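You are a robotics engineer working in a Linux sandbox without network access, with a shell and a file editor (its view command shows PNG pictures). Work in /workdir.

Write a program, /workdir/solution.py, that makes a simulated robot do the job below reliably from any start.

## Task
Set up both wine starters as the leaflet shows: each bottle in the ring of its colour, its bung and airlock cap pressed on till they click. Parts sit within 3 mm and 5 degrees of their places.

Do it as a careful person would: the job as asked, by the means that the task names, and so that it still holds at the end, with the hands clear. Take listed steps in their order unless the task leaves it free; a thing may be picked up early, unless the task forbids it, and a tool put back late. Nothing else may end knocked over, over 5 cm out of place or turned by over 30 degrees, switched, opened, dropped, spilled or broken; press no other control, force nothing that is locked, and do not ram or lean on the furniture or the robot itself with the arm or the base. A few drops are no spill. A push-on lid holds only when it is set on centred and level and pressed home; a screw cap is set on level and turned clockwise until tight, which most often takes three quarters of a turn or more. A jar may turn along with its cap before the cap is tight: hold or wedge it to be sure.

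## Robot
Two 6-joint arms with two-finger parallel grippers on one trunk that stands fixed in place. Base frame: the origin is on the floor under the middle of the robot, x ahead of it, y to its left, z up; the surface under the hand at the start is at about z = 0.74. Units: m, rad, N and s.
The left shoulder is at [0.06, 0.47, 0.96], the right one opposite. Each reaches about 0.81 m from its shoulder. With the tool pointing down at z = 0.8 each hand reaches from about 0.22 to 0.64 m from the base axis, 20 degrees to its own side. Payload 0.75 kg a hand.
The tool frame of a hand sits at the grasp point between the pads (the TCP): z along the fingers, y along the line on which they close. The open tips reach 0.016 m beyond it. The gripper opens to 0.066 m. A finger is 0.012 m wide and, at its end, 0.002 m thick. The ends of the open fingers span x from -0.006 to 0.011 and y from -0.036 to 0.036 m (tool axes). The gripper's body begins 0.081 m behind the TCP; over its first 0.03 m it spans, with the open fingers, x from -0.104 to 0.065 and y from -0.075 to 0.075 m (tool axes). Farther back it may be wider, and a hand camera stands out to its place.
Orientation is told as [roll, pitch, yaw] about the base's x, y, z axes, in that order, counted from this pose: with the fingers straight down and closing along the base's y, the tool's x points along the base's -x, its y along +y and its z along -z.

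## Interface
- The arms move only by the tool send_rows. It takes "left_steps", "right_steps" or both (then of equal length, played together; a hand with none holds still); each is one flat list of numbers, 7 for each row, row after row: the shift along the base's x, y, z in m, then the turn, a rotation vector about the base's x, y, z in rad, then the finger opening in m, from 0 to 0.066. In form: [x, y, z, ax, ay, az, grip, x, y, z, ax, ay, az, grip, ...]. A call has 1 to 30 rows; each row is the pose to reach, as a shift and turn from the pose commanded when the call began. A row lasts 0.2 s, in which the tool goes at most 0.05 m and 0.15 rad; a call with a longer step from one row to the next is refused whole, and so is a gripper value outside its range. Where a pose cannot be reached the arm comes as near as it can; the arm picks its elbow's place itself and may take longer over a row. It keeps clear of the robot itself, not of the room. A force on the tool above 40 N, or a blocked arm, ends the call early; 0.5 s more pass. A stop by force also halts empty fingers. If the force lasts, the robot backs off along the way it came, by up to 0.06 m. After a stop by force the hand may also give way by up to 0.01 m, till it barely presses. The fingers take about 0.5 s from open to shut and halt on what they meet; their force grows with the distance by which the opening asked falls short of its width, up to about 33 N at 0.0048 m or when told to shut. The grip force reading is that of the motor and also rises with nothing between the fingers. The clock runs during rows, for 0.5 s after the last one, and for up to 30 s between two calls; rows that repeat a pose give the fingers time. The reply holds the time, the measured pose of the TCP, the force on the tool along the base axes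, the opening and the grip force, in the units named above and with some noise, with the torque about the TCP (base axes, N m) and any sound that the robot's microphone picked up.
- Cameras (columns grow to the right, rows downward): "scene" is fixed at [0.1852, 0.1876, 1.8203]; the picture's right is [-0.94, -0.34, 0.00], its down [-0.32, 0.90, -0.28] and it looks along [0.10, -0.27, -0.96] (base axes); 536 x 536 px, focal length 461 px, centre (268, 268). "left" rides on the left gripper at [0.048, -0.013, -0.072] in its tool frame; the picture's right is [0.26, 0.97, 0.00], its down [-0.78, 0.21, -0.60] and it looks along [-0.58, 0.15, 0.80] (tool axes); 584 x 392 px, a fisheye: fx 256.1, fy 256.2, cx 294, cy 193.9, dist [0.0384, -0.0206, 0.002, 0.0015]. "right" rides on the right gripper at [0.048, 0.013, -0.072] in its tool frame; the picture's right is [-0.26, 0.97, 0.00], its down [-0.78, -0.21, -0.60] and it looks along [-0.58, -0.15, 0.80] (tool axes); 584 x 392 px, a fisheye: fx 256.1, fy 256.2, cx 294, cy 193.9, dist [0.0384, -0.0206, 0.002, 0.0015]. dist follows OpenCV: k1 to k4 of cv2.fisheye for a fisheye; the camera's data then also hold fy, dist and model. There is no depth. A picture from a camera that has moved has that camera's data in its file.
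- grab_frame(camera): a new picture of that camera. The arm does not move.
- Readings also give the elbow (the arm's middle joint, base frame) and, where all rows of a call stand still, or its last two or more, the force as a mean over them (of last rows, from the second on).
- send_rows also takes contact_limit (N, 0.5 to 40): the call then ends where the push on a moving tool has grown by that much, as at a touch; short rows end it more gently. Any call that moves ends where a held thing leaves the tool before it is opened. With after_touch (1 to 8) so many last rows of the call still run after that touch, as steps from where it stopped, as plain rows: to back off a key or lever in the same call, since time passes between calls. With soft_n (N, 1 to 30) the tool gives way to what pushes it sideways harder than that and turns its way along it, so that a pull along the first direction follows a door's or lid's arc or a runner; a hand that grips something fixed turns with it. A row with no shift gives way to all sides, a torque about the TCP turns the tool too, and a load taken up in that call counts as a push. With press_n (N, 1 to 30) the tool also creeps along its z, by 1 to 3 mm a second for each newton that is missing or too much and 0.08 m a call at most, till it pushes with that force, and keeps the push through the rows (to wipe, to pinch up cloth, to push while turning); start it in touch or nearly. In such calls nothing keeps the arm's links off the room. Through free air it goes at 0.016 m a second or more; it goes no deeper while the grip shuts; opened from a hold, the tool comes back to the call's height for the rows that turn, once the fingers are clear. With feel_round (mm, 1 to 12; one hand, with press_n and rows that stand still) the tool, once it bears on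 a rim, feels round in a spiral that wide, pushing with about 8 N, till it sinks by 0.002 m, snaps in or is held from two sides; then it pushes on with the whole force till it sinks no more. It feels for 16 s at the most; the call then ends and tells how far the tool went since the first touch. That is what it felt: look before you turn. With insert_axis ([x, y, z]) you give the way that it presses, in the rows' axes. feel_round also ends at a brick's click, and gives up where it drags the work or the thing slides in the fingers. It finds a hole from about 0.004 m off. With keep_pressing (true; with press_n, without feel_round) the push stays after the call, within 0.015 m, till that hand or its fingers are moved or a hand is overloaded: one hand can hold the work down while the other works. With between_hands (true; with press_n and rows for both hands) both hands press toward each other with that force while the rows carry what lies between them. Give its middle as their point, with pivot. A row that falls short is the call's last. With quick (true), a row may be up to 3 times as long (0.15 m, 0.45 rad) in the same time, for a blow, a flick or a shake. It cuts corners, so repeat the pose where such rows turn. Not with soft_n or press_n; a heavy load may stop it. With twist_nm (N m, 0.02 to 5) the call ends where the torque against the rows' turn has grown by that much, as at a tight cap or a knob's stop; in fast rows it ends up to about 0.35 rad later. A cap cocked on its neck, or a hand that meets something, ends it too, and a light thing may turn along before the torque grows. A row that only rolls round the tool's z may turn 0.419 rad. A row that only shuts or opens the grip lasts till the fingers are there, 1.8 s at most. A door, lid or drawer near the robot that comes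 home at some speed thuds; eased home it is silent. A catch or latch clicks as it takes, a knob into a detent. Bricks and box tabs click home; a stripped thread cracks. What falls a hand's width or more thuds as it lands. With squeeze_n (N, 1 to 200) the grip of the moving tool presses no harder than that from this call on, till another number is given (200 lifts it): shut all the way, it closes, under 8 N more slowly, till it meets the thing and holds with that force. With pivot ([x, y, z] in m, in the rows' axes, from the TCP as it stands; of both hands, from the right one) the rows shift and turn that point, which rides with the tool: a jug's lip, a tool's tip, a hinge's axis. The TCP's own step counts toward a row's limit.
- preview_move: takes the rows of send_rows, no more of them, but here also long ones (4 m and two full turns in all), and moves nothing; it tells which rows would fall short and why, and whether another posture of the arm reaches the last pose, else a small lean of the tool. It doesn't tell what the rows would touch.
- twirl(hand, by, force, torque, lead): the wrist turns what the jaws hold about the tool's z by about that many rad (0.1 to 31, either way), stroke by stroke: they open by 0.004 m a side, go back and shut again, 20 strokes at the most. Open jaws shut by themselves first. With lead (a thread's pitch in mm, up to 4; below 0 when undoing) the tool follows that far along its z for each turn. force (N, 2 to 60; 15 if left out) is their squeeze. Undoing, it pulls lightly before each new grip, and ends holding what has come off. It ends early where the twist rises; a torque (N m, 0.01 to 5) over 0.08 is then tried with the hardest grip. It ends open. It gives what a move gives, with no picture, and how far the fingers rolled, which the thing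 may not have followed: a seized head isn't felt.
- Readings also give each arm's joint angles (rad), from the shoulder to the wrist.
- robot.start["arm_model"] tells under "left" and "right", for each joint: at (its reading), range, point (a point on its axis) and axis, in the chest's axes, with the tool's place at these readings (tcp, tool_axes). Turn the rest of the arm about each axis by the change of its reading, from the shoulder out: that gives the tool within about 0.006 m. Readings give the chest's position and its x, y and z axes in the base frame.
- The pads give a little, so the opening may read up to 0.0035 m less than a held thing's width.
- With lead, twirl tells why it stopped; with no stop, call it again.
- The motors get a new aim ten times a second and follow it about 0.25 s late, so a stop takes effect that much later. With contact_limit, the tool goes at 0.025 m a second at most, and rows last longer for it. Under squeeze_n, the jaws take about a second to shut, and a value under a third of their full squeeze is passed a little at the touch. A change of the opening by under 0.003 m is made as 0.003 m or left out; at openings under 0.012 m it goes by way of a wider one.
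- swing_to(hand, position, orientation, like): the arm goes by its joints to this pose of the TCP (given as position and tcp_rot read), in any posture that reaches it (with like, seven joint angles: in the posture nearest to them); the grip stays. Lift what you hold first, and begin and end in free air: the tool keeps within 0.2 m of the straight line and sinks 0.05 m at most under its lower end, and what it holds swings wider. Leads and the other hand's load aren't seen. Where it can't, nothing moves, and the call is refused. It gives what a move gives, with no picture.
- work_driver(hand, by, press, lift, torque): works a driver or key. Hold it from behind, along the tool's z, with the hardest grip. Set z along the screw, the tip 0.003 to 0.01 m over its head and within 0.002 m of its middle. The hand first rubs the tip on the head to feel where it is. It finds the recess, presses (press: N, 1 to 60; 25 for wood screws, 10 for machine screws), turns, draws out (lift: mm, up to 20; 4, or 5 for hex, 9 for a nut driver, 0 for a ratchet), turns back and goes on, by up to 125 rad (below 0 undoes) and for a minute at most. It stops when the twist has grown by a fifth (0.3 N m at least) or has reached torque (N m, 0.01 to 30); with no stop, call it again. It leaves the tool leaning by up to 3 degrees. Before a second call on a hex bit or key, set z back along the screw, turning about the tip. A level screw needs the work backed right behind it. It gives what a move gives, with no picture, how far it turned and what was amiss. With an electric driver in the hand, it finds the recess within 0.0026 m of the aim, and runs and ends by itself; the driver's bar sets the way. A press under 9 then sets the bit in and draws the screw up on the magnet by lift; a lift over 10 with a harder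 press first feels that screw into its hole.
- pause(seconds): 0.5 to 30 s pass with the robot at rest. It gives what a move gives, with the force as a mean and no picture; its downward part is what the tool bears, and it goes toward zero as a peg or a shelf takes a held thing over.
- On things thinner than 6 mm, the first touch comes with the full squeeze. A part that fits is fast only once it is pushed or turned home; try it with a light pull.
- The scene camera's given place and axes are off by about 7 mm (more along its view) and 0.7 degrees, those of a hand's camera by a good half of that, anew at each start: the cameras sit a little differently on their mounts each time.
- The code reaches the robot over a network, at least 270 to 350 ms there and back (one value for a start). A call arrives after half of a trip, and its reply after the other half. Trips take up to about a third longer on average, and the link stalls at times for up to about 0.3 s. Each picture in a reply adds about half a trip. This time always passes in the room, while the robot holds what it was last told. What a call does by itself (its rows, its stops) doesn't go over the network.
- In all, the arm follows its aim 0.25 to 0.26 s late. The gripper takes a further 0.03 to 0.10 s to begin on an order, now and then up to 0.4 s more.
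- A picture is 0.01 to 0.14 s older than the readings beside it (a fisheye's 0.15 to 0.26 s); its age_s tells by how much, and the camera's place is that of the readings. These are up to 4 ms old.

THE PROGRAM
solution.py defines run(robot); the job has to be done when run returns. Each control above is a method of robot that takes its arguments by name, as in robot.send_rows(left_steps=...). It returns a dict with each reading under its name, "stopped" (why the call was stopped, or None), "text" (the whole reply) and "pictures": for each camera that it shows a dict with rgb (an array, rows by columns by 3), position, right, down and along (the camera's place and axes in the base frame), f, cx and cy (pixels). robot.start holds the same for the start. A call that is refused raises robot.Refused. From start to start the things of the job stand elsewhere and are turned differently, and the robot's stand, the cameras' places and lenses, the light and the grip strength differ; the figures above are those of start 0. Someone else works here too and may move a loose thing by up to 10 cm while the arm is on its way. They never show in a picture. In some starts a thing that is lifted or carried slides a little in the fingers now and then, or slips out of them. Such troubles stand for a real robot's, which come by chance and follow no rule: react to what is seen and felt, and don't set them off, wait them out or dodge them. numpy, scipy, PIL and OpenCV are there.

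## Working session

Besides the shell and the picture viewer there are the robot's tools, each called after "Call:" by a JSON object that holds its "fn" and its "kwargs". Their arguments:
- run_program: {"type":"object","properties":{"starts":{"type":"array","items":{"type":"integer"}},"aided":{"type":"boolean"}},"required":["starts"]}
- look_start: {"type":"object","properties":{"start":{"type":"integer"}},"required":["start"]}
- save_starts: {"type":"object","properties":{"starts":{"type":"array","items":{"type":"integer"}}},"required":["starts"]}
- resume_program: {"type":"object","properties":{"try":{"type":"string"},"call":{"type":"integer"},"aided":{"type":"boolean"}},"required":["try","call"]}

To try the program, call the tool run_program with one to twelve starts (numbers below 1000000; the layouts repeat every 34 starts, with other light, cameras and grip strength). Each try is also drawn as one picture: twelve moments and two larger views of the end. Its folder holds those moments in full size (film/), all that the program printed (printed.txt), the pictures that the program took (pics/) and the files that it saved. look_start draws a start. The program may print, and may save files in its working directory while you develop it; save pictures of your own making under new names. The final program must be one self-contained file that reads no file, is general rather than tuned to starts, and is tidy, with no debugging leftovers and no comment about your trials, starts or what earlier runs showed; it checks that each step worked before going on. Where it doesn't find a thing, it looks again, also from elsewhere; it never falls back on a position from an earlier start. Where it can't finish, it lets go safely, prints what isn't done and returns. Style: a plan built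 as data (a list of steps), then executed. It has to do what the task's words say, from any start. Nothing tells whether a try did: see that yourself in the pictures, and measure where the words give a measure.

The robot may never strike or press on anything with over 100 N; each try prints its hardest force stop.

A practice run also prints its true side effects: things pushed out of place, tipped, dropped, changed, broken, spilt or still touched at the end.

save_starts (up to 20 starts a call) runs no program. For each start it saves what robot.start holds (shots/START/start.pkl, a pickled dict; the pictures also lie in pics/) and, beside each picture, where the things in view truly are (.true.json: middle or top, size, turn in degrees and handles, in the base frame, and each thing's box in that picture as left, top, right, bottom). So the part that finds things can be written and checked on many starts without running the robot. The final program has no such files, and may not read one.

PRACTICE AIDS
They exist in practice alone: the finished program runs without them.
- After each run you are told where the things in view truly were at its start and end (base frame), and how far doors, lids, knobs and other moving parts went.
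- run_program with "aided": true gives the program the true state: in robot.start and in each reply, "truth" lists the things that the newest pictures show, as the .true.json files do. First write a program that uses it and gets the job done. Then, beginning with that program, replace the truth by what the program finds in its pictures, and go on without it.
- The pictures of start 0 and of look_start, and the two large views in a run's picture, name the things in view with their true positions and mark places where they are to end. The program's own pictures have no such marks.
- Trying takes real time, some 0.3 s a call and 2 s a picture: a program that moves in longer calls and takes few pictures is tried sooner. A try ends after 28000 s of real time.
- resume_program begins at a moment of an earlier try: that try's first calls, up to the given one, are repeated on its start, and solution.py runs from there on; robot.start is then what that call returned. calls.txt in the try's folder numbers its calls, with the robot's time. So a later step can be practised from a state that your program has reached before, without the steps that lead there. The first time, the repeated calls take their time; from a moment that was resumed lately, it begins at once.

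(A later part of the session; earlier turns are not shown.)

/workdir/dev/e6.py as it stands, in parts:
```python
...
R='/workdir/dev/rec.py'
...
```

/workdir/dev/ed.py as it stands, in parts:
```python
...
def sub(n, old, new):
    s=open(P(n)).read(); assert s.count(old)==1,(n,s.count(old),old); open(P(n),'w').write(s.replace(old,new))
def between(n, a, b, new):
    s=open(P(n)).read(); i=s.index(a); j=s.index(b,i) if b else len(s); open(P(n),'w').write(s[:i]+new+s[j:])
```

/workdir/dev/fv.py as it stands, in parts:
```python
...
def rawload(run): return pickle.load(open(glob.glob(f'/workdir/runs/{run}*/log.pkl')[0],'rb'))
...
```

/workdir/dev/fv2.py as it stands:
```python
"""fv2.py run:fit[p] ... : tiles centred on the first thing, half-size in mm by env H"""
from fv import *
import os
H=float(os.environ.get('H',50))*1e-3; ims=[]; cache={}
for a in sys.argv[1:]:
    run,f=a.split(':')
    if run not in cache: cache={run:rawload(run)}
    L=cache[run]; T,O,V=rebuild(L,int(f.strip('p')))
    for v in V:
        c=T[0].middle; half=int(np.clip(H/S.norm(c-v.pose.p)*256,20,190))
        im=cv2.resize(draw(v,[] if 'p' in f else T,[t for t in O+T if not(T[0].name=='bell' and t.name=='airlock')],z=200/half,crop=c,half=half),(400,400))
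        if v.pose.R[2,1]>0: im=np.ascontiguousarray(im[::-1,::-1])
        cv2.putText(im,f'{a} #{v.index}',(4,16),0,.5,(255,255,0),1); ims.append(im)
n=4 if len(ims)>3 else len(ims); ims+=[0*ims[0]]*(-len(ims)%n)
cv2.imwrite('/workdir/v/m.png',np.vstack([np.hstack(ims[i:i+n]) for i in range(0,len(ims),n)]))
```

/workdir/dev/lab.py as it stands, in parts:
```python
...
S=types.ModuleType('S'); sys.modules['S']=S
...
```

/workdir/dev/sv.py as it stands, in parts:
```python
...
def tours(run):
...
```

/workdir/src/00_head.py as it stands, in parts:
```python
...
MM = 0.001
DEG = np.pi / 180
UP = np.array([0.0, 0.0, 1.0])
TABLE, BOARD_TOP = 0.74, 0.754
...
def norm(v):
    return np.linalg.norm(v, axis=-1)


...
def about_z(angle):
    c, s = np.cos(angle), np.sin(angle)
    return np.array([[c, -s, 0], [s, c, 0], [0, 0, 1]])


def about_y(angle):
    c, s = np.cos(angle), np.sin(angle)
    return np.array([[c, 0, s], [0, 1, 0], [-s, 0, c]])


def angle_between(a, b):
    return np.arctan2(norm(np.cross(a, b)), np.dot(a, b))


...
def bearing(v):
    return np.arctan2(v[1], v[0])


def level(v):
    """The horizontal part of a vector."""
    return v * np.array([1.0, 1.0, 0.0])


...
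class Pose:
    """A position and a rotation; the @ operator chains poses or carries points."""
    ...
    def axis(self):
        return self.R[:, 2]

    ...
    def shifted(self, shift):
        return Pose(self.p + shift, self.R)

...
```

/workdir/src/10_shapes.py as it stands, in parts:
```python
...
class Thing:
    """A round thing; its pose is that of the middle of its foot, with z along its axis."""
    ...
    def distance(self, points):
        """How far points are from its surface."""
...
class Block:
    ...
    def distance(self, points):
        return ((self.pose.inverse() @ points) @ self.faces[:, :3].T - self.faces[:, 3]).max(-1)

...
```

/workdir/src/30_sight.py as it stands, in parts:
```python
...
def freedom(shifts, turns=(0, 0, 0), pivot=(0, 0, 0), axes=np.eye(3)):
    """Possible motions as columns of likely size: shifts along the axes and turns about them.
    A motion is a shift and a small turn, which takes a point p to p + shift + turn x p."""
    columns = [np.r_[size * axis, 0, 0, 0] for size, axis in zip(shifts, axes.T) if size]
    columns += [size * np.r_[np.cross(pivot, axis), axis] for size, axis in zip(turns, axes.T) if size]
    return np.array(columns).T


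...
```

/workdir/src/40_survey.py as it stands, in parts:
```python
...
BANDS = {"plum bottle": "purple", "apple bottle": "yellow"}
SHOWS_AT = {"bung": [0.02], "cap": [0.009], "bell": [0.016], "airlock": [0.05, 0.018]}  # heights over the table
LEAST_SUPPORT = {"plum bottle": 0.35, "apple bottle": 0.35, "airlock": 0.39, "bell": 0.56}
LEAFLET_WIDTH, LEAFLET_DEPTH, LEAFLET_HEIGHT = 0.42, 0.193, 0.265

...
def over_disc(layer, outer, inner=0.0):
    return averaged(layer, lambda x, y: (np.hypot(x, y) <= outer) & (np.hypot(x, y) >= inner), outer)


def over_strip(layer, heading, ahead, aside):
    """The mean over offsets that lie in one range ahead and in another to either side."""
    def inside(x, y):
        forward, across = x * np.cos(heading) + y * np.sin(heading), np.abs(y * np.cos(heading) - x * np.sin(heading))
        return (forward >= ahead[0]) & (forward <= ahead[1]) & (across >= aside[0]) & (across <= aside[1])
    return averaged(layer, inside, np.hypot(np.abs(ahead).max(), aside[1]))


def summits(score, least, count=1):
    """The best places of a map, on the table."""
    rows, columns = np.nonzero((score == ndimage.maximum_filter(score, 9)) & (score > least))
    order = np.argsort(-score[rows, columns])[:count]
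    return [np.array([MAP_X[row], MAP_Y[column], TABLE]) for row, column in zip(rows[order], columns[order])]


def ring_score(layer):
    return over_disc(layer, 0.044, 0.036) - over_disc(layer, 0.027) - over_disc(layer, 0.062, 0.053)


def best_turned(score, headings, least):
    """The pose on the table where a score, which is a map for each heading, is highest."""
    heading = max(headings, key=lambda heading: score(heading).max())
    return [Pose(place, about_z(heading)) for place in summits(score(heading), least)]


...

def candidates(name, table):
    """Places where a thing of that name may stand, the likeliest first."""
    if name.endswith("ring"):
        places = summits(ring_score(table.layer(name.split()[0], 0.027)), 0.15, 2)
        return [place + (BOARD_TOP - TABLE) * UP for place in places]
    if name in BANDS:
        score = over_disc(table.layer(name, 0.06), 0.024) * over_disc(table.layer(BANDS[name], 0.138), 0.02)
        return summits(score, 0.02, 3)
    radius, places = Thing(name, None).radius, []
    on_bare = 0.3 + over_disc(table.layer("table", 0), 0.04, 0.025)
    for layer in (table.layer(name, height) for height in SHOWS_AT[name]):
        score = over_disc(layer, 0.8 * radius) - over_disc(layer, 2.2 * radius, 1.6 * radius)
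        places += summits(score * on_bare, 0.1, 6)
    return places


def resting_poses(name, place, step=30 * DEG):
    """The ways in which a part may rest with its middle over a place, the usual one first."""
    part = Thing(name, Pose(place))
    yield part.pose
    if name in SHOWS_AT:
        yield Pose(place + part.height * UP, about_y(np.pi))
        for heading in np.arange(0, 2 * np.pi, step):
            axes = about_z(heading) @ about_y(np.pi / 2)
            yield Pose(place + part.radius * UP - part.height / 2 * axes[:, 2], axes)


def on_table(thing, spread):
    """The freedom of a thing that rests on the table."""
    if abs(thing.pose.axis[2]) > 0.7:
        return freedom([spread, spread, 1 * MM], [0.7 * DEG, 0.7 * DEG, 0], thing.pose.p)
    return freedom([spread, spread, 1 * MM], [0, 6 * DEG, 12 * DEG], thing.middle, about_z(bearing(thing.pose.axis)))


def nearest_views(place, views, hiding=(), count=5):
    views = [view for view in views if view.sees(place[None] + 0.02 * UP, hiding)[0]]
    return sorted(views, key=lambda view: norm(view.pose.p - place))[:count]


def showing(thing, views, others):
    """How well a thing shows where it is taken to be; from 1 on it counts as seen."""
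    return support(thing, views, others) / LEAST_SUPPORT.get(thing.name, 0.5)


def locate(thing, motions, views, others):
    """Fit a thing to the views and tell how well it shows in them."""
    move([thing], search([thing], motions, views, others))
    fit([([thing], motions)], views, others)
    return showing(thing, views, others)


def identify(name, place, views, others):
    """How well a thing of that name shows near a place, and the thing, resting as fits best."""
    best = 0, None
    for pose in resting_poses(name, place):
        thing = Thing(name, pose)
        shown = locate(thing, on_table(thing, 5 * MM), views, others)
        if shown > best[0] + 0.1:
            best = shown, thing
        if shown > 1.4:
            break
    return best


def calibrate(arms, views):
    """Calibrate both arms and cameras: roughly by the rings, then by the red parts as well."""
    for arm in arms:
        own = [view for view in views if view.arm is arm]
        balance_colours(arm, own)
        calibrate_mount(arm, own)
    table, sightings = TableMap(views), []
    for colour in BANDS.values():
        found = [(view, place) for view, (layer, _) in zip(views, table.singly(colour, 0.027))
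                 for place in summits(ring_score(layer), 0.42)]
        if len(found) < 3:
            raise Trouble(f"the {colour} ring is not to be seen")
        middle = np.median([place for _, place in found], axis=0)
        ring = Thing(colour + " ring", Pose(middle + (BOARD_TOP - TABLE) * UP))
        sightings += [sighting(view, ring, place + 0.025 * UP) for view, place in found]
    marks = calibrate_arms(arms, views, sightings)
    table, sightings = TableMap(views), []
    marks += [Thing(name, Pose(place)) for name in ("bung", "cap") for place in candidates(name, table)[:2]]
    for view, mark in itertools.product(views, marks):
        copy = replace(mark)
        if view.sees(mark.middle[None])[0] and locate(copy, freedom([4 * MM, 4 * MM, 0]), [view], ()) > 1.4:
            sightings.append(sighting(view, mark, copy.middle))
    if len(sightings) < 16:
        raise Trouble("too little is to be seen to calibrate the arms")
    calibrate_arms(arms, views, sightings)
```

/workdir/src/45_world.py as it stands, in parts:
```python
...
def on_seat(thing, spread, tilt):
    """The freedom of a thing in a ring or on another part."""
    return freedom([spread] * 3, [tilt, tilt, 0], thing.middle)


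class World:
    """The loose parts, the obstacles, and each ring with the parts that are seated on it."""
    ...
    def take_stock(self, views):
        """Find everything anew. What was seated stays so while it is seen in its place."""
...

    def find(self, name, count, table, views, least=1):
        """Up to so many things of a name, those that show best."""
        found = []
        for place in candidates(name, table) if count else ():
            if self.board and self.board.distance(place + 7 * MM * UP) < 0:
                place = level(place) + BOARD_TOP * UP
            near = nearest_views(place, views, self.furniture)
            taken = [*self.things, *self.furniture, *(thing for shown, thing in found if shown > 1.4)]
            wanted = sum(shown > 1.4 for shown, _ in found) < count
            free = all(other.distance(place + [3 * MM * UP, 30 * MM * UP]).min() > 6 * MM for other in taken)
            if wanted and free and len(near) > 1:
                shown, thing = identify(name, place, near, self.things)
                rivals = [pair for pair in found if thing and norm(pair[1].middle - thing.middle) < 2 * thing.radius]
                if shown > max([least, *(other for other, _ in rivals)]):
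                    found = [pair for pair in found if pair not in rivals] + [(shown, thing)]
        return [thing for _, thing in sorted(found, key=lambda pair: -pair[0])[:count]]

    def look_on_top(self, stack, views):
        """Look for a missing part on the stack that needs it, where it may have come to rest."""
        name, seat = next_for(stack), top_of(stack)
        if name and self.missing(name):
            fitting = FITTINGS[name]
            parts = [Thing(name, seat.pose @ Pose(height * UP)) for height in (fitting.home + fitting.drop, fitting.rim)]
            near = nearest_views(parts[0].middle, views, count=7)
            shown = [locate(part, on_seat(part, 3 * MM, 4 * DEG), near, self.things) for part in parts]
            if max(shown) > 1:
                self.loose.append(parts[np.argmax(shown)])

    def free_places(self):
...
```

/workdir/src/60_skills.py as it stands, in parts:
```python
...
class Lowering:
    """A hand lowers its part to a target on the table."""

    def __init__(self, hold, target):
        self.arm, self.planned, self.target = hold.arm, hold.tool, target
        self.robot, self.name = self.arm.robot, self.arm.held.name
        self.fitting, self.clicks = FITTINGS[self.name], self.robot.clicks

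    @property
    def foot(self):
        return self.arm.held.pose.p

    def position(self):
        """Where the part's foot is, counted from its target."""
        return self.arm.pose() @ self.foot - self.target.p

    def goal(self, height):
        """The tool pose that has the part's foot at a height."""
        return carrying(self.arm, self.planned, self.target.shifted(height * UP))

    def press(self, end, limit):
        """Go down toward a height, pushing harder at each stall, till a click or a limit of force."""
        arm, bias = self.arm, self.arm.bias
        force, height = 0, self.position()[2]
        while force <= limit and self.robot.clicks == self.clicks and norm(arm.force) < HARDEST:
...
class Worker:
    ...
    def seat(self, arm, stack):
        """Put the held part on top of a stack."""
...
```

```bash
cd /workdir/dev && H=50 python3 fv2.py 024_start13:44p 024_start13:44 024_start13:88p 024_start13:88; sed -n '/\[29[0-9] /,/\[310 /p' ../runs/024_start13/trace.txt | grep -v before | cut -c1-200
```

```text
[290 495s]     fit 39 airlock:1.6
[290 495s]   hold pad-on-part h56.3 r1.5 tilt5.9 gap35.1
[293 500s]     fit 40 airlock:1.6
[293 500s]   hold pad-on-part h56.1 r1.5 tilt5.4 gap34.9
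[293 500s]   seat
[295 507s]   watch
[296 512s]   approach
[299 513s]     fit 41 airlock:1.6/0.6 plum bottle:0.0/2.3 bung:0.1/1.8
[299 513s]   measure [-5.1 -2.9 52.1] ang0.5 pad-on-part h56.3 r1.2 tilt0.8 gap34.9 seat tilt0.4 offset [ 2.6 -3.9  7.2]
[299 513s]      airlock TRUE [-2.  1. 72.] err [-3.3 -4.7  4.5]
[303 518s]     fit 42 airlock:1.6/0.9 plum bottle:0.3/2.3 bung:0.5/1.9
[303 518s]   measure [-0.4  8.5 39. ] ang0.2 pad-on-part h56.3 r1.2 tilt0.4 gap34.9 seat tilt0.4 offset [-5.9  0.   5. ]
[303 518s]      airlock TRUE [ 3.  5. 60.] err [-3.5  3.1  3.6]
[303 518s]   enter
[304 520s]       step [ 1.2 -0.1 34.5] ang0.5 load 0 fz -1 gap 34.9
[305 521s]       step [ 0.4  0.4 33. ] ang0.2 load 0 fz 3 gap 34.9
[308 522s]     fit 43 airlock:1.6/0.7 plum bottle:0.0/2.3 bung:0.6/1.9
[308 522s]   measure [ 3.7 -5.6 32.4] ang0.3 pad-on-part h56.3 r1.1 tilt0.3 gap34.9 seat tilt0.4 offset [ 0.9 -2.3  4.2]
[308 522s]      airlock TRUE [ 3. -3. 54.] err [ 0.5 -2.9  2.9]
[309 525s]       step [-0.2  2.  31. ] ang0.8 load 0 fz -2 gap 34.4
[310 526s]       step [-0.3  1.  31.7] ang0.6 load 0 fz -3 gap 34.4
```

View /workdir/v/m.png

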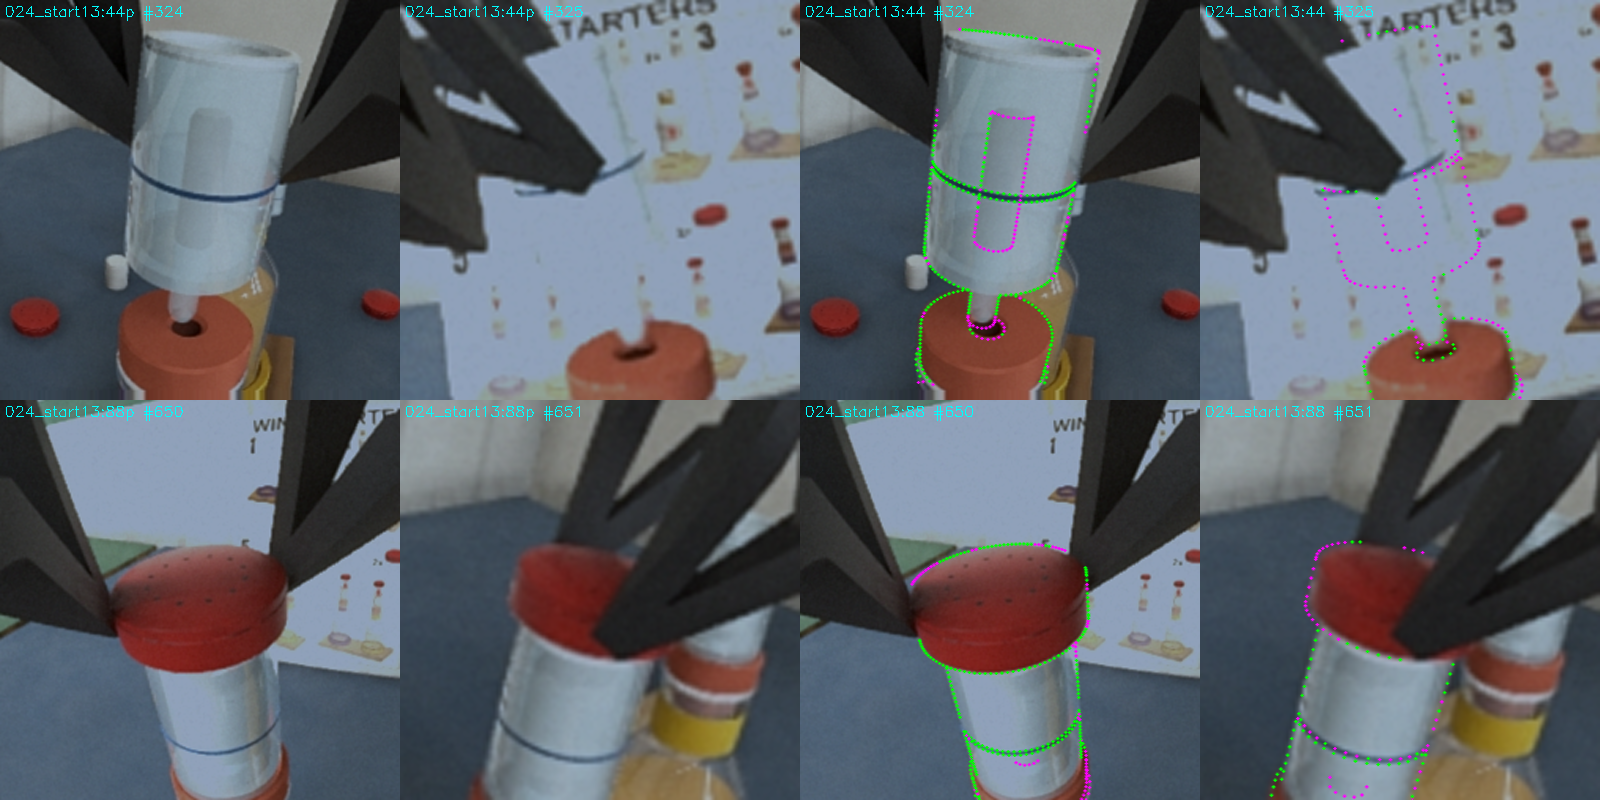

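```bash
cd /workdir/dev && ls ../runs | tr '\n' ' '; python3 - <<'E'
from fv import *
def show(run,a,b):
    L=rawload(run)
    for j in range(a,b):
        e=L[j]; r=e.get('reply') or {}; kw=e.get('kw',{})
        s='left' if 'left_steps' in kw else 'right' if 'right_steps' in kw else None
        print(j,e['name'],s,len(kw.get(f'{s}_steps',[]))//7,r.get('time_s'),[ (r.get(x+'_position'),r.get(x+'_finger_gap'),r.get(x+'_gripper_force')) for x in (('left','right') if not s else (s,))],r.get('stopped'),r.get('heard'))
show('023_start10',103,111)
E
grep -l 'TROUBLE' ../runs/*_start2/trace.txt | while read f; do echo $f; grep -B3 'TROUBLE' $f | cut -c1-220; done
```

```text
002_start1 004_start12 005_start24 006_start24 007_start19 007_start24 007_start42 008_start19 009_start24 010_start24 011_start24 012_start0 012_start25 012_start3 013_start0 013_start20 013_start23 013_start29 013_start31 013_start6 013_start7 013_start8 014_start1 015_start1 015_start2 016_start1 016_start2 017_start1 017_start2 018_start2 019_start0 019_start1 019_start2 020_start1 020_start2 021_start1 021_start2 022_start0 022_start1 023_start10 023_start14 023_start5 023_start8 024_start11 024_start12 024_start13 024_start3 024_start4 024_start6 024_start7 024_start9 025_start11 103 send_rows right 2 191.8 [([0.3042, -0.3356, 0.8044], 0.056, 0.0)] None None
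104 send_rows right 3 194.8 [([0.3041, -0.3359, 0.804], 0.0336, 8.3)] None None
105 pause None 0 196.1 [([0.2648, 0.4708, 1.1022], 0.066, 0.0), ([0.3043, -0.3357, 0.8041], 0.0336, 8.3)] None None
106 grab_frame None 0 None [(None, None, None), (None, None, None)] None None
107 send_rows right 10 199.5 [([0.3041, -0.336, 0.8491], 0.0334, 7.7)] None None
108 pause None 0 200.8 [([0.2648, 0.4709, 1.1024], 0.066, 0.1), ([0.3043, -0.3358, 0.8493], 0.0334, 7.4)] None None
109 grab_frame None 0 None [(None, None, None), (None, None, None)] None None
110 send_rows right 3 203.0 [([0.3046, -0.3352, 0.8496], 0.066, 0.2)] None None
../runs/015_start2/trace.txt
[72 135s]     fit 4 apple bottle:2.1
[72 135s]   hold pad-on-part h137.5 r0.9 tilt0.8 gap38.9
[72 135s]   seat
[72 135s] TROUBLE in seat : the left arm does not reach
../runs/016_start2/trace.txt
[179 293s]   hold pad-on-part h138.2 r0.8 tilt1.0 gap38.9
[179 293s]   seat
[180 296s]    !! {'stopped': 'stopped in row 5 (right hand): the force on the tool passed its limit at 40 N (the readings are from after the stop); the commanded pose is now the measured one', 'stopped in row 5 (right ha
[180 296s] TROUBLE in seat : the right arm stopped: stopped in row 5 (right hand): the force on the tool passed its limit at 40 N (the readings are from after the stop); the commanded pose is now the measured one
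../runs/017_start2/trace.txt
[125 227s]     fit 12 plum bottle:1.3
[125 227s]   hold pad-on-part h137.4 r2.6 tilt1.7 gap39.1
[128 231s]     fit 13 plum bottle:0.7
[128 231s] TROUBLE in check_hold : the plum bottle is not in the hand as it should be
../runs/018_start2/trace.txt
[404 701s]   approach
[404 701s]   before  [  0.1   1.5 105.7] ang0.3
[407 702s]     fit 59 bell:0.7/0.0 plum bottle:0.0/2.3 bung:0.1/1.4 airlock:1.5/1.7
[407 702s] TROUBLE in measure : the bell and the airlock do not show as they should
--
[415 726s]       step [ 1.6 -2.1  0.1] ang0.2 load 0 fz 7 gap 22.0
[415 726s]   let_go
[419 738s]   tour
[466 822s] TROUBLE in survey : the board is not to be seen
--
[523 930s]     fit 61 bell:1.2
[523 930s]   found [441.6 156.9 738.1] tilt0.9
[526 934s]     fit 62 bell:0.9
[526 934s] TROUBLE in find_again : the bell is not where it was
[526 934s] survey
[526 934s]   withdraw
[528 943s]   tour
[569 1015s] TROUBLE in survey : the board is not to be seen
[569 1015s] survey
[569 1015s]   withdraw
[569 1015s]   tour
[610 1090s] TROUBLE in survey : the board is not to be seen
--
[658 1183s]     fit 64 bell:1.3
[658 1183s]   found [441.3 156.9 737.8] tilt0.3
[661 1187s]     fit 65 bell:0.9
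[661 1187s] TROUBLE in find_again : the bell is not where it was
[661 1187s] survey
[661 1187s]   withdraw
[663 1197s]   tour
[707 1275s] TROUBLE in survey : the board is not to be seen
[707 1275s] survey
[707 1275s]   withdraw
[707 1275s]   tour
[757 1367s] TROUBLE in survey : the board is not to be seen
[757 1367s] survey
[757 1367s]   withdraw
[757 1367s]   tour
[795 1437s] TROUBLE in survey : the board is not to be seen
../runs/019_start2/trace.txt
[152 269s]   let_go
[158 277s]     fit 17 apple bottle:2.3/2.1 yellow ring:0.0/1.7
[158 277s]   home? apple bottle [ 2.6  0.5 -2.8] tilt0.6
[158 277s] TROUBLE in inspect : the apple bottle does not sit right on the yellow ring
--
[482 833s]       step [ 0.3 -0.2 60.2] ang0.8 load 0 fz 4 gap 22.0
[482 833s]   let_go
[488 846s]     fit 63 bell:0.4/0.5 plum bottle:1.9/2.3 bung:0.7/1.0 airlock:2.0/1.7
[488 846s] TROUBLE in inspect : the bell does not sit right on the airlock
--
[592 1039s]       step [ 0.8  1.1 63.9] ang4.9 load 0 fz 4 gap 21.5
[592 1039s]   let_go
[598 1047s]     fit 73 bell:0.3/0.5 plum bottle:0.1/2.4 bung:0.2/0.8 airlock:1.8/1.3
[598 1047s] TROUBLE in inspect : the bell does not sit right on the airlock
--
[650 1147s]   tour
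[700 1244s] stock purple ring[449,34,755] plum bottle[449,33,753] bung[448,33,895] airlock[448,33,900] yellow ring[450,-106,757] apple bottle[450,-105,753] bung[450,-105,895] airlock[450,-105,900] bell[694,81,749]z0.14 b
[700 1244s]   choose
[700 1244s] TROUBLE in choose : no bell is in sight and in reach
--
[700 1244s]   tour
[744 1337s] stock purple ring[450,35,754] plum bottle[449,34,753] bung[448,34,895] airlock[448,34,900] yellow ring[451,-105,754] apple bottle[450,-106,753] bung[450,-106,895] airlock[450,-106,900] bell[692,80,750]z-0.01 
[744 1337s]   choose
[744 1337s] TROUBLE in choose : no bell is in sight and in reach
--
[788 1428s]   tour
[829 1508s] stock purple ring[449,35,754] plum bottle[449,33,753] yellow ring[450,-105,755] apple bottle[450,-105,753] bung[449,-105,895] airlock[449,-105,900] bell[693,78,749]z0.10 cap[394,-356,740] cap[409,-443,740]
[829 1508s]   choose
[829 1508s] TROUBLE in choose : no bung is in sight and in reach
--
[870 1597s]   tour
[905 1674s] stock purple ring[449,34,754] plum bottle[449,33,753] yellow ring[450,-105,755] apple bottle[450,-105,752] cap[394,-356,740] cap[410,-443,740]
[905 1674s]   choose
[905 1674s] TROUBLE in choose : no bung is in sight and in reach
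--
[940 1751s]   tour
[987 1846s] stock purple ring[449,35,754] plum bottle[449,32,753] yellow ring[450,-105,755] apple bottle[450,-105,752] bell[694,78,748]z0.14 cap[394,-356,740] cap[409,-443,740]
[987 1846s]   choose
[987 1846s] TROUBLE in choose : no bung is in sight and in reach
--
[1031 1940s]   tour
[1075 2028s] stock purple ring[449,34,754] plum bottle[449,34,753] yellow ring[450,-105,756] apple bottle[450,-102,753] bell[694,78,748]z0.10 bell[682,-66,750]z0.33 cap[410,-443,740] cap[394,-356,741]
[1075 2028s]   choose
[1075 2028s] TROUBLE in choose : no bung is in sight and in reach
--
[1119 2118s]   tour
[1169 2229s] stock purple ring[450,34,754] plum bottle[449,34,752] yellow ring[450,-105,755] apple bottle[449,-105,752] bell[695,78,747]z0.22 bell[690,-20,752]z0.07 cap[409,-443,740] cap[394,-356,741]
[1169 2229s]   choose
[1169 2229s] TROUBLE in choose : no bung is in sight and in reach
--
[1210 2314s]   tour
[1257 2418s] stock purple ring[449,35,754] plum bottle[449,34,753] yellow ring[450,-105,755] apple bottle[450,-102,753] bell[705,-77,753]z-0.12 bell[692,82,750]z-0.01 cap[409,-443,740] cap[394,-355,740]
[1257 2418s]   choose
[1257 2418s] TROUBLE in choose : no bung is in sight and in reach
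--
[1301 2510s]   tour
[1348 2609s] stock purple ring[449,34,755] plum bottle[449,32,753] yellow ring[450,-105,756] apple bottle[449,-104,752] bell[690,-20,752]z0.10 bell[689,81,753]z-0.14 cap[410,-443,740] cap[394,-356,741]
[1348 2609s]   choose
[1348 2609s] TROUBLE in choose : no bung is in sight and in reach
--
[1398 2713s]   tour
[1439 2792s] stock purple ring[449,35,754] plum bottle[450,32,753] yellow ring[450,-105,755] apple bottle[449,-106,752] bell[691,-22,751]z0.11 bell[691,81,751]z0.00 cap[394,-356,740] cap[410,-443,740]
[1439 2792s]   choose
[1439 2792s] TROUBLE in choose : no bung is in sight and in reach
../runs/020_start2/trace.txt
[271 469s]     fit 39 airlock:1.3
[271 469s]   hold pad-on-part h54.3 r1.8 tilt2.0 gap34.5
[272 472s]    !! {'stopped': 'stopped in row 9 (right hand): the held thing left the tool; the commanded pose is now the measured one', 'stopped in row 9 (right hand)': 'the held thing left the tool; the commanded pose i
[273 473s] TROUBLE in advance : the right arm was stopped in row 9 (right hand): the held thing left the tool; the commanded pose is now the measured one
--
[440 766s]     fit 57 airlock:1.8/1.0 apple bottle:2.0/2.6 bung:1.2/1.8
[440 766s]   home? airlock [ 0.3  0.7 -0. ] tilt0.7
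[440 766s]   accept
[442 777s] TROUBLE in peek : the left arm does not reach
--
[442 777s]   withdraw
[442 777s]   tour
[486 852s] stock purple ring[450,34,754] plum bottle[448,37,756] bung[449,34,898] airlock[449,34,903] yellow ring[450,-106,755] apple bottle[449,-107,755] bung[450,-105,897] airlock[450,-105,902] bell[293,-275,740] bell[
[486 852s] TROUBLE in peek : the right arm does not reach
--
[486 852s]   withdraw
[486 852s]   tour
[533 936s] stock purple ring[450,34,754] plum bottle[449,34,755] bung[449,33,897] airlock[449,33,902] yellow ring[450,-106,755] apple bottle[450,-107,755] bung[450,-105,897] airlock[450,-105,902] bell[293,-275,740] bell[
[533 936s] TROUBLE in peek : the right arm does not reach
../runs/021_start2/trace.txt
[122 216s]   hold pad-on-part h137.1 r2.8 tilt0.8 gap38.3
[122 216s]   seat
[123 220s]    !! {'stopped': 'stopped in row 8 (left hand): the held thing left the tool; the commanded pose is now the measured one', 'heard': 'thud', 'stopped in row 8 (left hand)': 'the held thing left the tool; the c
[124 222s] TROUBLE in seat : the left arm was stopped in row 8 (left hand): the held thing left the tool; the commanded pose is now the measured one
--
[178 325s]   tour
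[219 402s] stock purple ring[449,35,755] plum bottle[449,35,754] yellow ring[450,-104,754] bung[599,141,741] bung[286,130,741] airlock[234,-250,739] airlock[381,-242,738] bell[293,-275,740] bell[275,-142,740] cap[394,-35
[219 402s]   choose
[219 402s] TROUBLE in choose : no apple bottle is in sight and in reach
--
[266 491s]   tour
[316 587s] stock purple ring[449,35,755] plum bottle[449,35,754] yellow ring[450,-104,754] bung[598,141,740] bung[286,131,741] airlock[234,-250,739] airlock[383,-241,738] bell[293,-274,740] bell[275,-142,741] cap[395,-35
[316 587s]   choose
[316 587s] TROUBLE in choose : no apple bottle is in sight and in reach
```

```bash
cd /workdir/dev && python3 cl.py 'airlock cap' 0 35; cat sv.py x7.py fv.py; grep -h FINAL ../runs/023_*/trace.txt | cut -d' ' -f4- | sort
```

```text
"""recorded tours: tours(run) -> robot, list of (views, truth)"""
from lab import *
def tours(run):
    L=pickle.load(open(glob.glob(f'/workdir/runs/{run}*/log.pkl')[0],'rb')); robot=S.Robot(Fake(L)); out=[]
    cal=[e['calibration'] for e in L if 'calibration' in e]
    if cal:
        for a,(e,p,R,b) in zip(robot.arms,cal[0]): a.errors=e; a.mount=S.Pose(p,R); a.balance=b
    import re
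    txt=open(glob.glob(f'/workdir/runs/{run}*/trace.txt')[0]).read().splitlines(); marks=[(int(re.match(r'\[(\d+)',l).group(1)),l) for l in txt if l.startswith('[')]
    spans=[(a[0],next(b[0] for b in marks[k+1:] if '!!' not in b[1])) for k,a in enumerate(marks) if a[1].endswith(' tour')]
    out=[[] for _ in spans]
    for i,e in enumerate(L):
        r=e.get('reply') or {}
        if 'left_position' in r: robot.take_in(r)
        for k,(a,b) in enumerate(spans):
            if a<i<=b and e['name']=='grab_frame':
                c=e['kw']['camera']; p=r['pictures'][c]; p['rgb']=cv2.imdecode(p['rgb'],1); v=S.View(p,robot.arms[c=='right']); v.index=i; v.truth=r.get('truth'); v.raw=p['rgb']; out[k].append(v)
    return robot,out
if __name__=='__main__':
    robot,TT=tours(sys.argv[1])
    for V in TT[1:]:
        table=S.TableMap(V); print(len(V))
        for c in('purple','yellow'):
            sc=S.ring_score(table.layer(c,.027)); P=S.summits(sc,.05,3)
            for p in P:
                p=p+.014*S.UP; near=S.nearest_views(p,V); s,t=S.identify(c+' ring',p,near,[])
                print('  ',c,p*1e3,round(float(sc[np.argmin(abs(S.MAP_X-p[0])),np.argmin(abs(S.MAP_Y-p[1]))]),2),round(s,2),t and t.pose.p*1e3)
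    V=TT[1]; table=S.TableMap(V)
    ims=[cv2.resize(np.uint8(np.clip(x,0,1)*255)[::-1,::-1],None,fx=1.6,fy=1.6) for c in('purple','yellow') for x in(table.layer(c,.027),S.ring_score(table.layer(c,.027))*2)]
    top=np.vstack([np.hstack(ims[:2]),np.hstack(ims[2:])]); p=np.array([.45,-.04,.8]); near=S.nearest_views(p,V)[:4]
    row=np.hstack([cv2.resize(draw(v,[],z=1.5,crop=p,half=110),(top.shape[1]//4,)*2) for v in near])
    cv2.imwrite('/workdir/v/m.png',np.vstack([cv2.cvtColor(top,cv2.COLOR_GRAY2BGR)[:,:row.shape[1]],row]))
from lab import *
for run in (sys.argv[1:] or SURVEYS):
    robot,V,truth,L=views(run); T=true_things(truth); t=time.time()
    vs=V[:8]+V[10:18]
    S.calibrate(robot.arms,vs); t1=time.time()-t
    W=S.World().take_stock(vs)
    pickle.dump([(a.errors,a.mount.p,a.mount.R,a.balance) for a in robot.arms],open(f'/workdir/dev/c_{run}.pkl','wb'))
    pickle.dump(W,open(f'/workdir/dev/w_{run}.pkl','wb'))
    print(run,len(W.things),len(W.furniture),' '.join(f"{w.name[:4]}:{min(S.norm(w.middle-u.middle) for u in T if u.name==w.name)*1e3:.0f}/{S.support(w,S.nearest_views(w.pose.p,vs),W.things):.2f}"+('' if w.pose.axis[2]>.99 else f'/z{w.pose.axis[2]:.2f}') for w in W.things),round(t1,1),round(time.time()-t,1))
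"""fv.py run fit-numbers... : overlays of recorded fits"""
from lab import *
class A: pass
def rebuild(L,i):
    F=L[0]['fits'][i]; mk=lambda t:S.Thing(t[0],S.Pose(t[1],t[2])); T=list(map(mk,F['things'])); O=list(map(mk,F['others'])); V=[]
    for idx,p,R,fb,bal in F['views']:
        e=L[idx]; pic=e['reply']['pictures'][e['kw']['camera']]
        if pic['rgb'].ndim<3: pic['rgb']=cv2.imdecode(pic['rgb'],1)
        v=S.View.__new__(S.View); v.arm=A(); v.arm.balance=bal; v.focal=np.array([pic['f'],pic['fy']]); v.centre=np.array([pic['cx'],pic['cy']]); v.lens=np.r_[pic['dist'][::-1],1]
        v.raw=pic['rgb']; v.rgb=cv2.GaussianBlur(np.asarray(pic['rgb'],np.float32)/255,(0,0),.7); v.pose=S.Pose(p,R); v.fingers=[S.Block(S.Pose(a,b),c) for a,b,c in fb]; v.truth=e['reply'].get('truth'); v.index=idx; V.append(v)
    return T,O,V
def rawload(run): return pickle.load(open(glob.glob(f'/workdir/runs/{run}*/log.pkl')[0],'rb'))
def tile(v,T,O,size=400,plain=False,zoom=1.):
    pts=np.vstack([t.pose@t.surface for t in T]); px=v.project(pts); ok=v.covers(px); 
    if ok.sum()>3: px=px[ok]
    c=(px.max(0)+px.min(0))/2; half=int(max((px.max(0)-px.min(0)).max()/2/zoom+12,25)); z=size/(2*half)
    ray=v.rays(c[None])[0]
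    im=draw(v,[] if plain else T,O+T,z=z,crop=v.pose.p+.1*ray,half=half); im=cv2.resize(im,(size,size))
    if v.pose.R[2,1]>0: im=np.ascontiguousarray(im[::-1,::-1])
    return im
if __name__=='__main__':
    L=rawload(sys.argv[1]); ims=[]
    for a in sys.argv[2:]:
        plain='p' in a; top='t' in a; i=int(a.strip('pt')); T,O,V=rebuild(L,i)
        for v in V:
            im=tile(v,T,O,plain=plain) if not top else None
            if top:
                im=tile(v,T[:1],O+T[1:],plain=plain,zoom=.6) if plain else None
                if im is None:
                    pts=T[0].pose.p; half=int(np.clip(0.045/S.norm(pts-v.pose.p)*256,25,150)); im=cv2.resize(draw(v,T,O+T,z=200/half,crop=pts,half=half),(400,400))
                    if v.pose.R[2,1]>0: im=np.ascontiguousarray(im[::-1,::-1])
            cv2.putText(im,f'{a} #{v.index}',(4,16),0,.55,(255,255,0),1); ims.append(im)
    n=4 if len(ims)>6 else min(3,len(ims)); ims+=[0*ims[0]]*(-len(ims)%n)
    cv2.imwrite('/workdir/v/m.png',np.vstack([np.hstack(ims[i:i+n]) for i in range(0,len(ims),n)]))
airlock [0.307, -0.34, 0.779] 0 64.0
airlock [0.426, -0.162, 0.758] 90 -97.0
airlock [0.47, -0.098, 0.758] 90 3.0
airlock [0.485, 0.069, 0.779] 0 -74.0
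airlock [0.488, -0.144, 0.758] 90 103.0
airlock [0.532, -0.029, 0.757] 90 -179.0
airlock bell [0.191, -0.322, 0.751] 89 43.0
airlock bell [0.268, -0.008, 0.751] 89 137.0
airlock bell [0.306, -0.402, 0.751] 89 167.0
airlock bell [0.416, -0.133, 0.755] 0 -169.0
airlock bell [0.482, -0.297, 0.751] 89 -117.0
airlock bell [0.546, -0.444, 0.751] 89 7.0
airlock cap [0.202, 0.059, 0.746] 0 138.0
airlock cap [0.263, -0.331, 0.746] 180 -75.0
airlock cap [0.315, -0.036, 0.746] 0 28.0
airlock cap [0.507, -0.252, 0.746] 0 149.0
airlock cap [0.517, -0.339, 0.746] 0 46.0
airlock cap [0.611, -0.198, 0.746] 0 48.0
apple starter bottle [0.422, 0.174, 0.783] 82 -6.0
apple starter bottle [0.449, 0.243, 0.819] 0 164.0
apple starter bottle [0.636, 0.088, 0.771] 92 139.0
bored bung [0.228, 0.202, 0.754] 0 -177.0
bored bung [0.298, 0.186, 0.757] 68 -94.0
bored bung [0.341, 0.265, 0.754] 0 -5.0
bored bung [0.379, 0.19, 0.757] 68 31.0
bored bung [0.407, 0.047, 0.771] 68 77.0
bored bung [0.45, 0.484, 0.757] 68 130.0
plum starter bottle [0.389, 0.474, 0.774] 90 96.0
plum starter bottle [0.492, 0.324, 0.771] 92 18.0
plum starter bottle [0.514, 0.322, 0.771] 92 110.0
```

View /workdir/v/m.png

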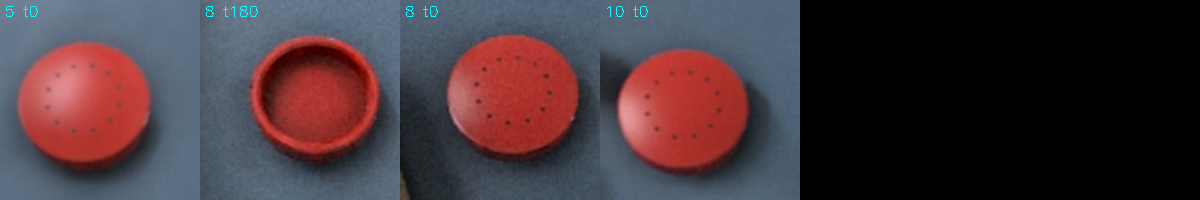

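```bash
cd /workdir && cp -r src src_bak3 && cd dev && cat ed.py && python3 - <<'E'
from ed import *
# ---- survey: lying poses, lying bottles
sub('40','''LEAST_SUPPORT = {''','''# How a part lies on its side: its tilt in degrees and the height of its middle in millimetres.
LYING = {"plum bottle": (92, 31), "apple bottle": (92, 31), "bung": (68, 17), "airlock": (90, 18),
         "bell": (90, 11), "cap": (90, 21.5)}
LEAST_SUPPORT = {''')
between('40','def candidates(name, table):','def on_table(','''def candidates(name, table):
    """Where a thing of that name may be, the likeliest first: each a list of poses over one place."""
    if name.endswith("ring"):
        places = summits(ring_score(table.layer(name.split()[0], 0.027)), 0.15, 2)
        return [[Pose(place)] for place in places]
    if name in BANDS:
        score = over_disc(table.layer(name, 0.06), 0.024) * over_disc(table.layer(BANDS[name], 0.138), 0.02)
        wine, band = table.layer(name, 0.04), table.layer(BANDS[name], 0.04)

        def lying_score(heading):
            return over_strip(wine, heading, (-0.068, 0.012), (0, 0.022)) * over_strip(band, heading, (0.052, 0.068), (0, 0.016))

        return ([[Pose(place)] for place in summits(score, 0.02, 3)]
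                + [[lying_pose(name, pose.p, bearing(pose.R[:, 0]))]
                   for pose in best_turned(lying_score, np.arange(0, 360, 10) * DEG, 0.02)])
    radius, places = Thing(name, None).radius, []
    on_bare = 0.3 + over_disc(table.layer("table", 0), 0.04, 0.025)
    for layer in (table.layer(name, height) for height in SHOWS_AT[name]):
        score = over_disc(layer, 0.8 * radius) - over_disc(layer, 2.2 * radius, 1.6 * radius)
        places += summits(score * on_bare, 0.1, 6)
    return [resting_poses(name, place) for place in places]


def lying_pose(name, place, heading):
    tilt, height = LYING[name]
    axes = about_z(heading) @ about_y(tilt * DEG)
    return Pose(place + height * MM * UP - Thing(name, None).height / 2 * axes[:, 2], axes)


def resting_poses(name, place, step=30 * DEG):
    """A part with its middle over a place: upright, on its head, then lying in all directions."""
    upright = Thing(name, Pose(place))
    return [upright.pose, upright.end_for_end(), *(lying_pose(name, place, heading) for heading in np.arange(0, 6.2, step))]


''')
sub('40','''    if abs(thing.pose.axis[2]) > 0.7:
        return freedom([spread, spread, 1 * MM], [0.7 * DEG, 0.7 * DEG, 0], thing.pose.p)
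    return freedom([spread, spread, 1 * MM], [0,''','''    if not thing.lies:
        return freedom([spread, spread, 1 * MM], [0.7 * DEG, 0.7 * DEG, 0], thing.pose.p)
    return freedom([spread, spread, spread / 2], [0,''')
between('40','def identify(','def calibrate(','''def identify(name, poses, freedom_of, views, others):
    """How well a thing of that name shows near one of some poses, and the thing as it fits best."""
    best = -1, None
    for pose in poses:
        thing = Thing(name, pose)
        shown = locate(thing, freedom_of(thing), views, others)
        if shown > best[0] + 0.1:
            best = shown, thing
        if shown > CERTAIN:
            break
    return best


''')
sub('40','''LEAFLET_WIDTH,''','''CERTAIN = 1.4  # a thing that shows so well needs no further search
LEAFLET_WIDTH,''')
sub('40','''marks += [Thing(name, Pose(place)) for name in ("bung", "cap") for place in candidates(name, table)[:2]]''',
 '''marks += [Thing(name, poses[0]) for name in ("bung", "cap") for poses in candidates(name, table)[:2]]''')
sub('40','[view], ()) > 1.4:','[view], ()) > CERTAIN:')
sub('10','''    @property
    def surface(self):''','''    @property
    def lies(self):
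        return abs(self.pose.axis[2]) < 0.85

    def end_for_end(self):
        return self.pose @ Pose(self.height * UP, about_y(np.pi))

    @property
    def surface(self):''')
between('45','    def find(self, name','    def look_on_top','''    def find(self, name, count, table, views, least=1):
        """Up to so many things of a name, those that show best."""
        found = []
        for poses in candidates(name, table) if count else ():
            place = level(Thing(name, poses[0]).middle) + TABLE * UP
            if self.board is None or self.board.distance(place + 7 * MM * UP) < 0:
                place, *poses = (each + (BOARD_TOP - TABLE) * UP if each is place else each.shifted((BOARD_TOP - TABLE) * UP)
                                 for each in (place, *poses))
            near = nearest_views(place, views, self.furniture)
            certain = [thing for shown, thing in found if shown > CERTAIN]
            free = all(other.distance(place + [3 * MM * UP, 30 * MM * UP]).min() > 6 * MM
                       for other in (*self.things, *self.furniture, *certain))
            if len(certain) < count and free and len(near) > 1:
                shown, thing = identify(name, poses, lambda thing: on_table(thing, 5 * MM), near, self.things)
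                rivals = [pair for pair in found if norm(pair[1].middle - thing.middle) < 2 * thing.radius]
                if shown > max([least, *(other for other, _ in rivals)]):
                    found = [pair for pair in found if pair not in rivals] + [(shown, thing)]
        return [thing for _, thing in sorted(found, key=lambda pair: -pair[0])[:count]]

''')
sub('45','''            place = level(Thing(name, poses[0]).middle) + TABLE * UP
            if self.board is None or self.board.distance(place + 7 * MM * UP) < 0:
                place, *poses = (each + (BOARD_TOP - TABLE) * UP if each is place else each.shifted((BOARD_TOP - TABLE) * UP)
                                 for each in (place, *poses))
''','''            place = level(Thing(name, poses[0]).middle) + TABLE * UP
            on_board = self.board is None or self.board.distance(place + 7 * MM * UP) < 0
            rise = on_board * (BOARD_TOP - TABLE) * UP
            place, poses = place + rise, [pose.shifted(rise) for pose in poses]
''')
sub('45','''            parts = [Thing(name, seat.pose @ Pose(height * UP)) for height in (fitting.home + fitting.drop, fitting.rim)]
            near = nearest_views(parts[0].middle, views, count=7)
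            shown = [locate(part, on_seat(part, 3 * MM, 4 * DEG), near, self.things) for part in parts]
            if max(shown) > 1:
                self.loose.append(parts[np.argmax(shown)])
''','''            poses = [seat.pose @ Pose(height * UP) for height in (fitting.home + fitting.drop, fitting.rim)]
            near = nearest_views(poses[0].p, views, count=7)
            shown, part = identify(name, poses, lambda part: on_seat(part, 3 * MM, 4 * DEG), near, self.things)
            if shown > 1:
                self.loose.append(part)
''')
E
cat > x8.py <<'E'
"""offline survey of the tours after drops"""
from sv import *
TN={'bored bung':'bung','airlock':'airlock','airlock bell':'bell','airlock cap':'cap','plum starter bottle':'plum bottle','apple starter bottle':'apple bottle'}
for run in sys.argv[1:]:
    robot,TT=tours(run)
    for V in (TT[-2],TT[-2]+TT[-1]):
        tr={}
        for v in V:
            for t in v.truth or []:
                if t['name'] in TN and not any(n==TN[t['name']] and S.norm(np.subtract(c,t['centre']))<.02 for n,c in tr): tr[TN[t['name']],tuple(t['centre'])]=t
        t0=time.time(); W=S.World().take_stock(V); out=[]; used=[]
        for (n,c),t in sorted(tr.items()):
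            m=[w for w in W.loose if w.name==n and S.norm(w.middle-c)<.025]; used+=m
            out.append(f"{n[:5]}t{t['tilt']}:"+(f"{S.norm(m[0].middle-c)*1e3:.0f}mm,t{np.degrees(S.angle_between(m[0].pose.axis,S.UP)):.0f},{S.showing(m[0],S.nearest_views(m[0].middle,V,W.furniture),W.things):.1f}" if m else f'MISSED{c}'))
        print(run,len(V),' '.join(out),'FALSE',[(w.name,w.middle) for w in W.loose if w not in used],round(time.time()-t0))
E
python3 x8.py 023_start5 023_start8 & python3 x8.py 023_start10 023_start14; wait
```

```text
import glob
def P(n): return glob.glob(f'/workdir/src/{n}*.py')[0] if not n.startswith('/') else n
def sub(n, old, new):
    s=open(P(n)).read(); assert s.count(old)==1,(n,s.count(old),old); open(P(n),'w').write(s.replace(old,new))
def between(n, a, b, new):
    s=open(P(n)).read(); i=s.index(a); j=s.index(b,i) if b else len(s); open(P(n),'w').write(s[:i]+new+s[j:])
023_start5 16 airlot90:4mm,t91,1.6 airlot90:4mm,t90,1.5 applet92:5mm,t93,2.7 bellt89:7mm,t87,1.6 bellt0:5mm,t1,1.6 bungt68:2mm,t65,1.8 bungt68:3mm,t66,1.9 capt0:3mm,t0,1.9 capt0:5mm,t0,1.8 plum t92:4mm,t93,2.3 FALSE [] 8
023_start5 29 airlot90:5mm,t91,1.6 airlot90:4mm,t90,1.5 applet92:6mm,t93,2.6 bellt89:8mm,t87,1.5 bellt0:5mm,t0,1.6 bungt68:2mm,t63,1.7 bungt68:6mm,t66,1.9 capt0:3mm,t0,1.9 capt0:5mm,t0,1.8 plum t92:4mm,t93,2.3 FALSE [] 11
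023_start8 16 airlot90:6mm,t93,1.5 airlot0:6mm,t1,1.7 applet0:6mm,t0,2.0 bellt89:MISSED(0.191, -0.322, 0.751) bellt89:6mm,t100,1.7 bungt68:6mm,t63,1.8 bungt0:6mm,t0,1.7 capt180:5mm,t0,1.9 capt0:6mm,t0,1.9 plum t90:9mm,t88,1.1 FALSE [] 7
023_start8 29 airlot90:7mm,t93,1.7 airlot0:6mm,t1,1.6 applet0:6mm,t1,2.0 bellt89:MISSED(0.191, -0.322, 0.751) bellt89:6mm,t93,1.8 bungt68:5mm,t60,1.8 bungt0:5mm,t0,1.7 capt180:5mm,t0,2.0 capt0:6mm,t0,2.0 plum t90:8mm,t91,2.3 FALSE [] 9
023_start10 16 airlot0:7mm,t0,1.7 airlot90:7mm,t90,1.5 applet82:6mm,t82,2.5 bellt89:7mm,t91,1.5 bellt89:6mm,t88,1.6 bungt0:6mm,t0,1.8 bungt68:5mm,t66,1.9 capt0:7mm,t0,1.7 capt0:7mm,t0,2.0 plum t92:6mm,t92,2.3 FALSE [] 8
023_start10 31 airlot0:7mm,t1,1.7 airlot90:8mm,t92,1.5 applet82:7mm,t83,2.7 bellt89:7mm,t90,1.6 bellt89:6mm,t91,1.7 bungt0:6mm,t0,1.8 bungt68:5mm,t66,1.8 capt0:7mm,t0,1.5 capt0:6mm,t0,2.0 plum t92:5mm,t92,2.3 FALSE [] 10
023_start14 16  FALSE [('plum bottle', array([ 0.63, -0.03,  0.77])), ('apple bottle', array([0.69, 0.25, 0.77])), ('bung', array([0.6 , 0.49, 0.76])), ('bung', array([0.38, 0.06, 0.77])), ('airlock', array([ 0.58, -0.2 ,  0.76])), ('bell', array([ 0.69, -0.16,  0.75])), ('cap', array([ 0.44, -0.43,  0.75])), ('cap', array([ 0.37, -0.25,  0.75]))] 12
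023_start14 29  FALSE [('plum bottle', array([ 0.63, -0.03,  0.77])), ('apple bottle', array([0.69, 0.25, 0.77])), ('bung', array([0.6 , 0.49, 0.76])), ('bung', array([0.38, 0.06, 0.77])), ('airlock', array([ 0.58, -0.2 ,  0.76])), ('bell', array([ 0.69, -0.16,  0.75])), ('bell', array([ 0.71, -0.19,  0.75])), ('cap', array([ 0.37, -0.25,  0.75])), ('cap', array([ 0.44, -0.43,  0.75]))] 14
```

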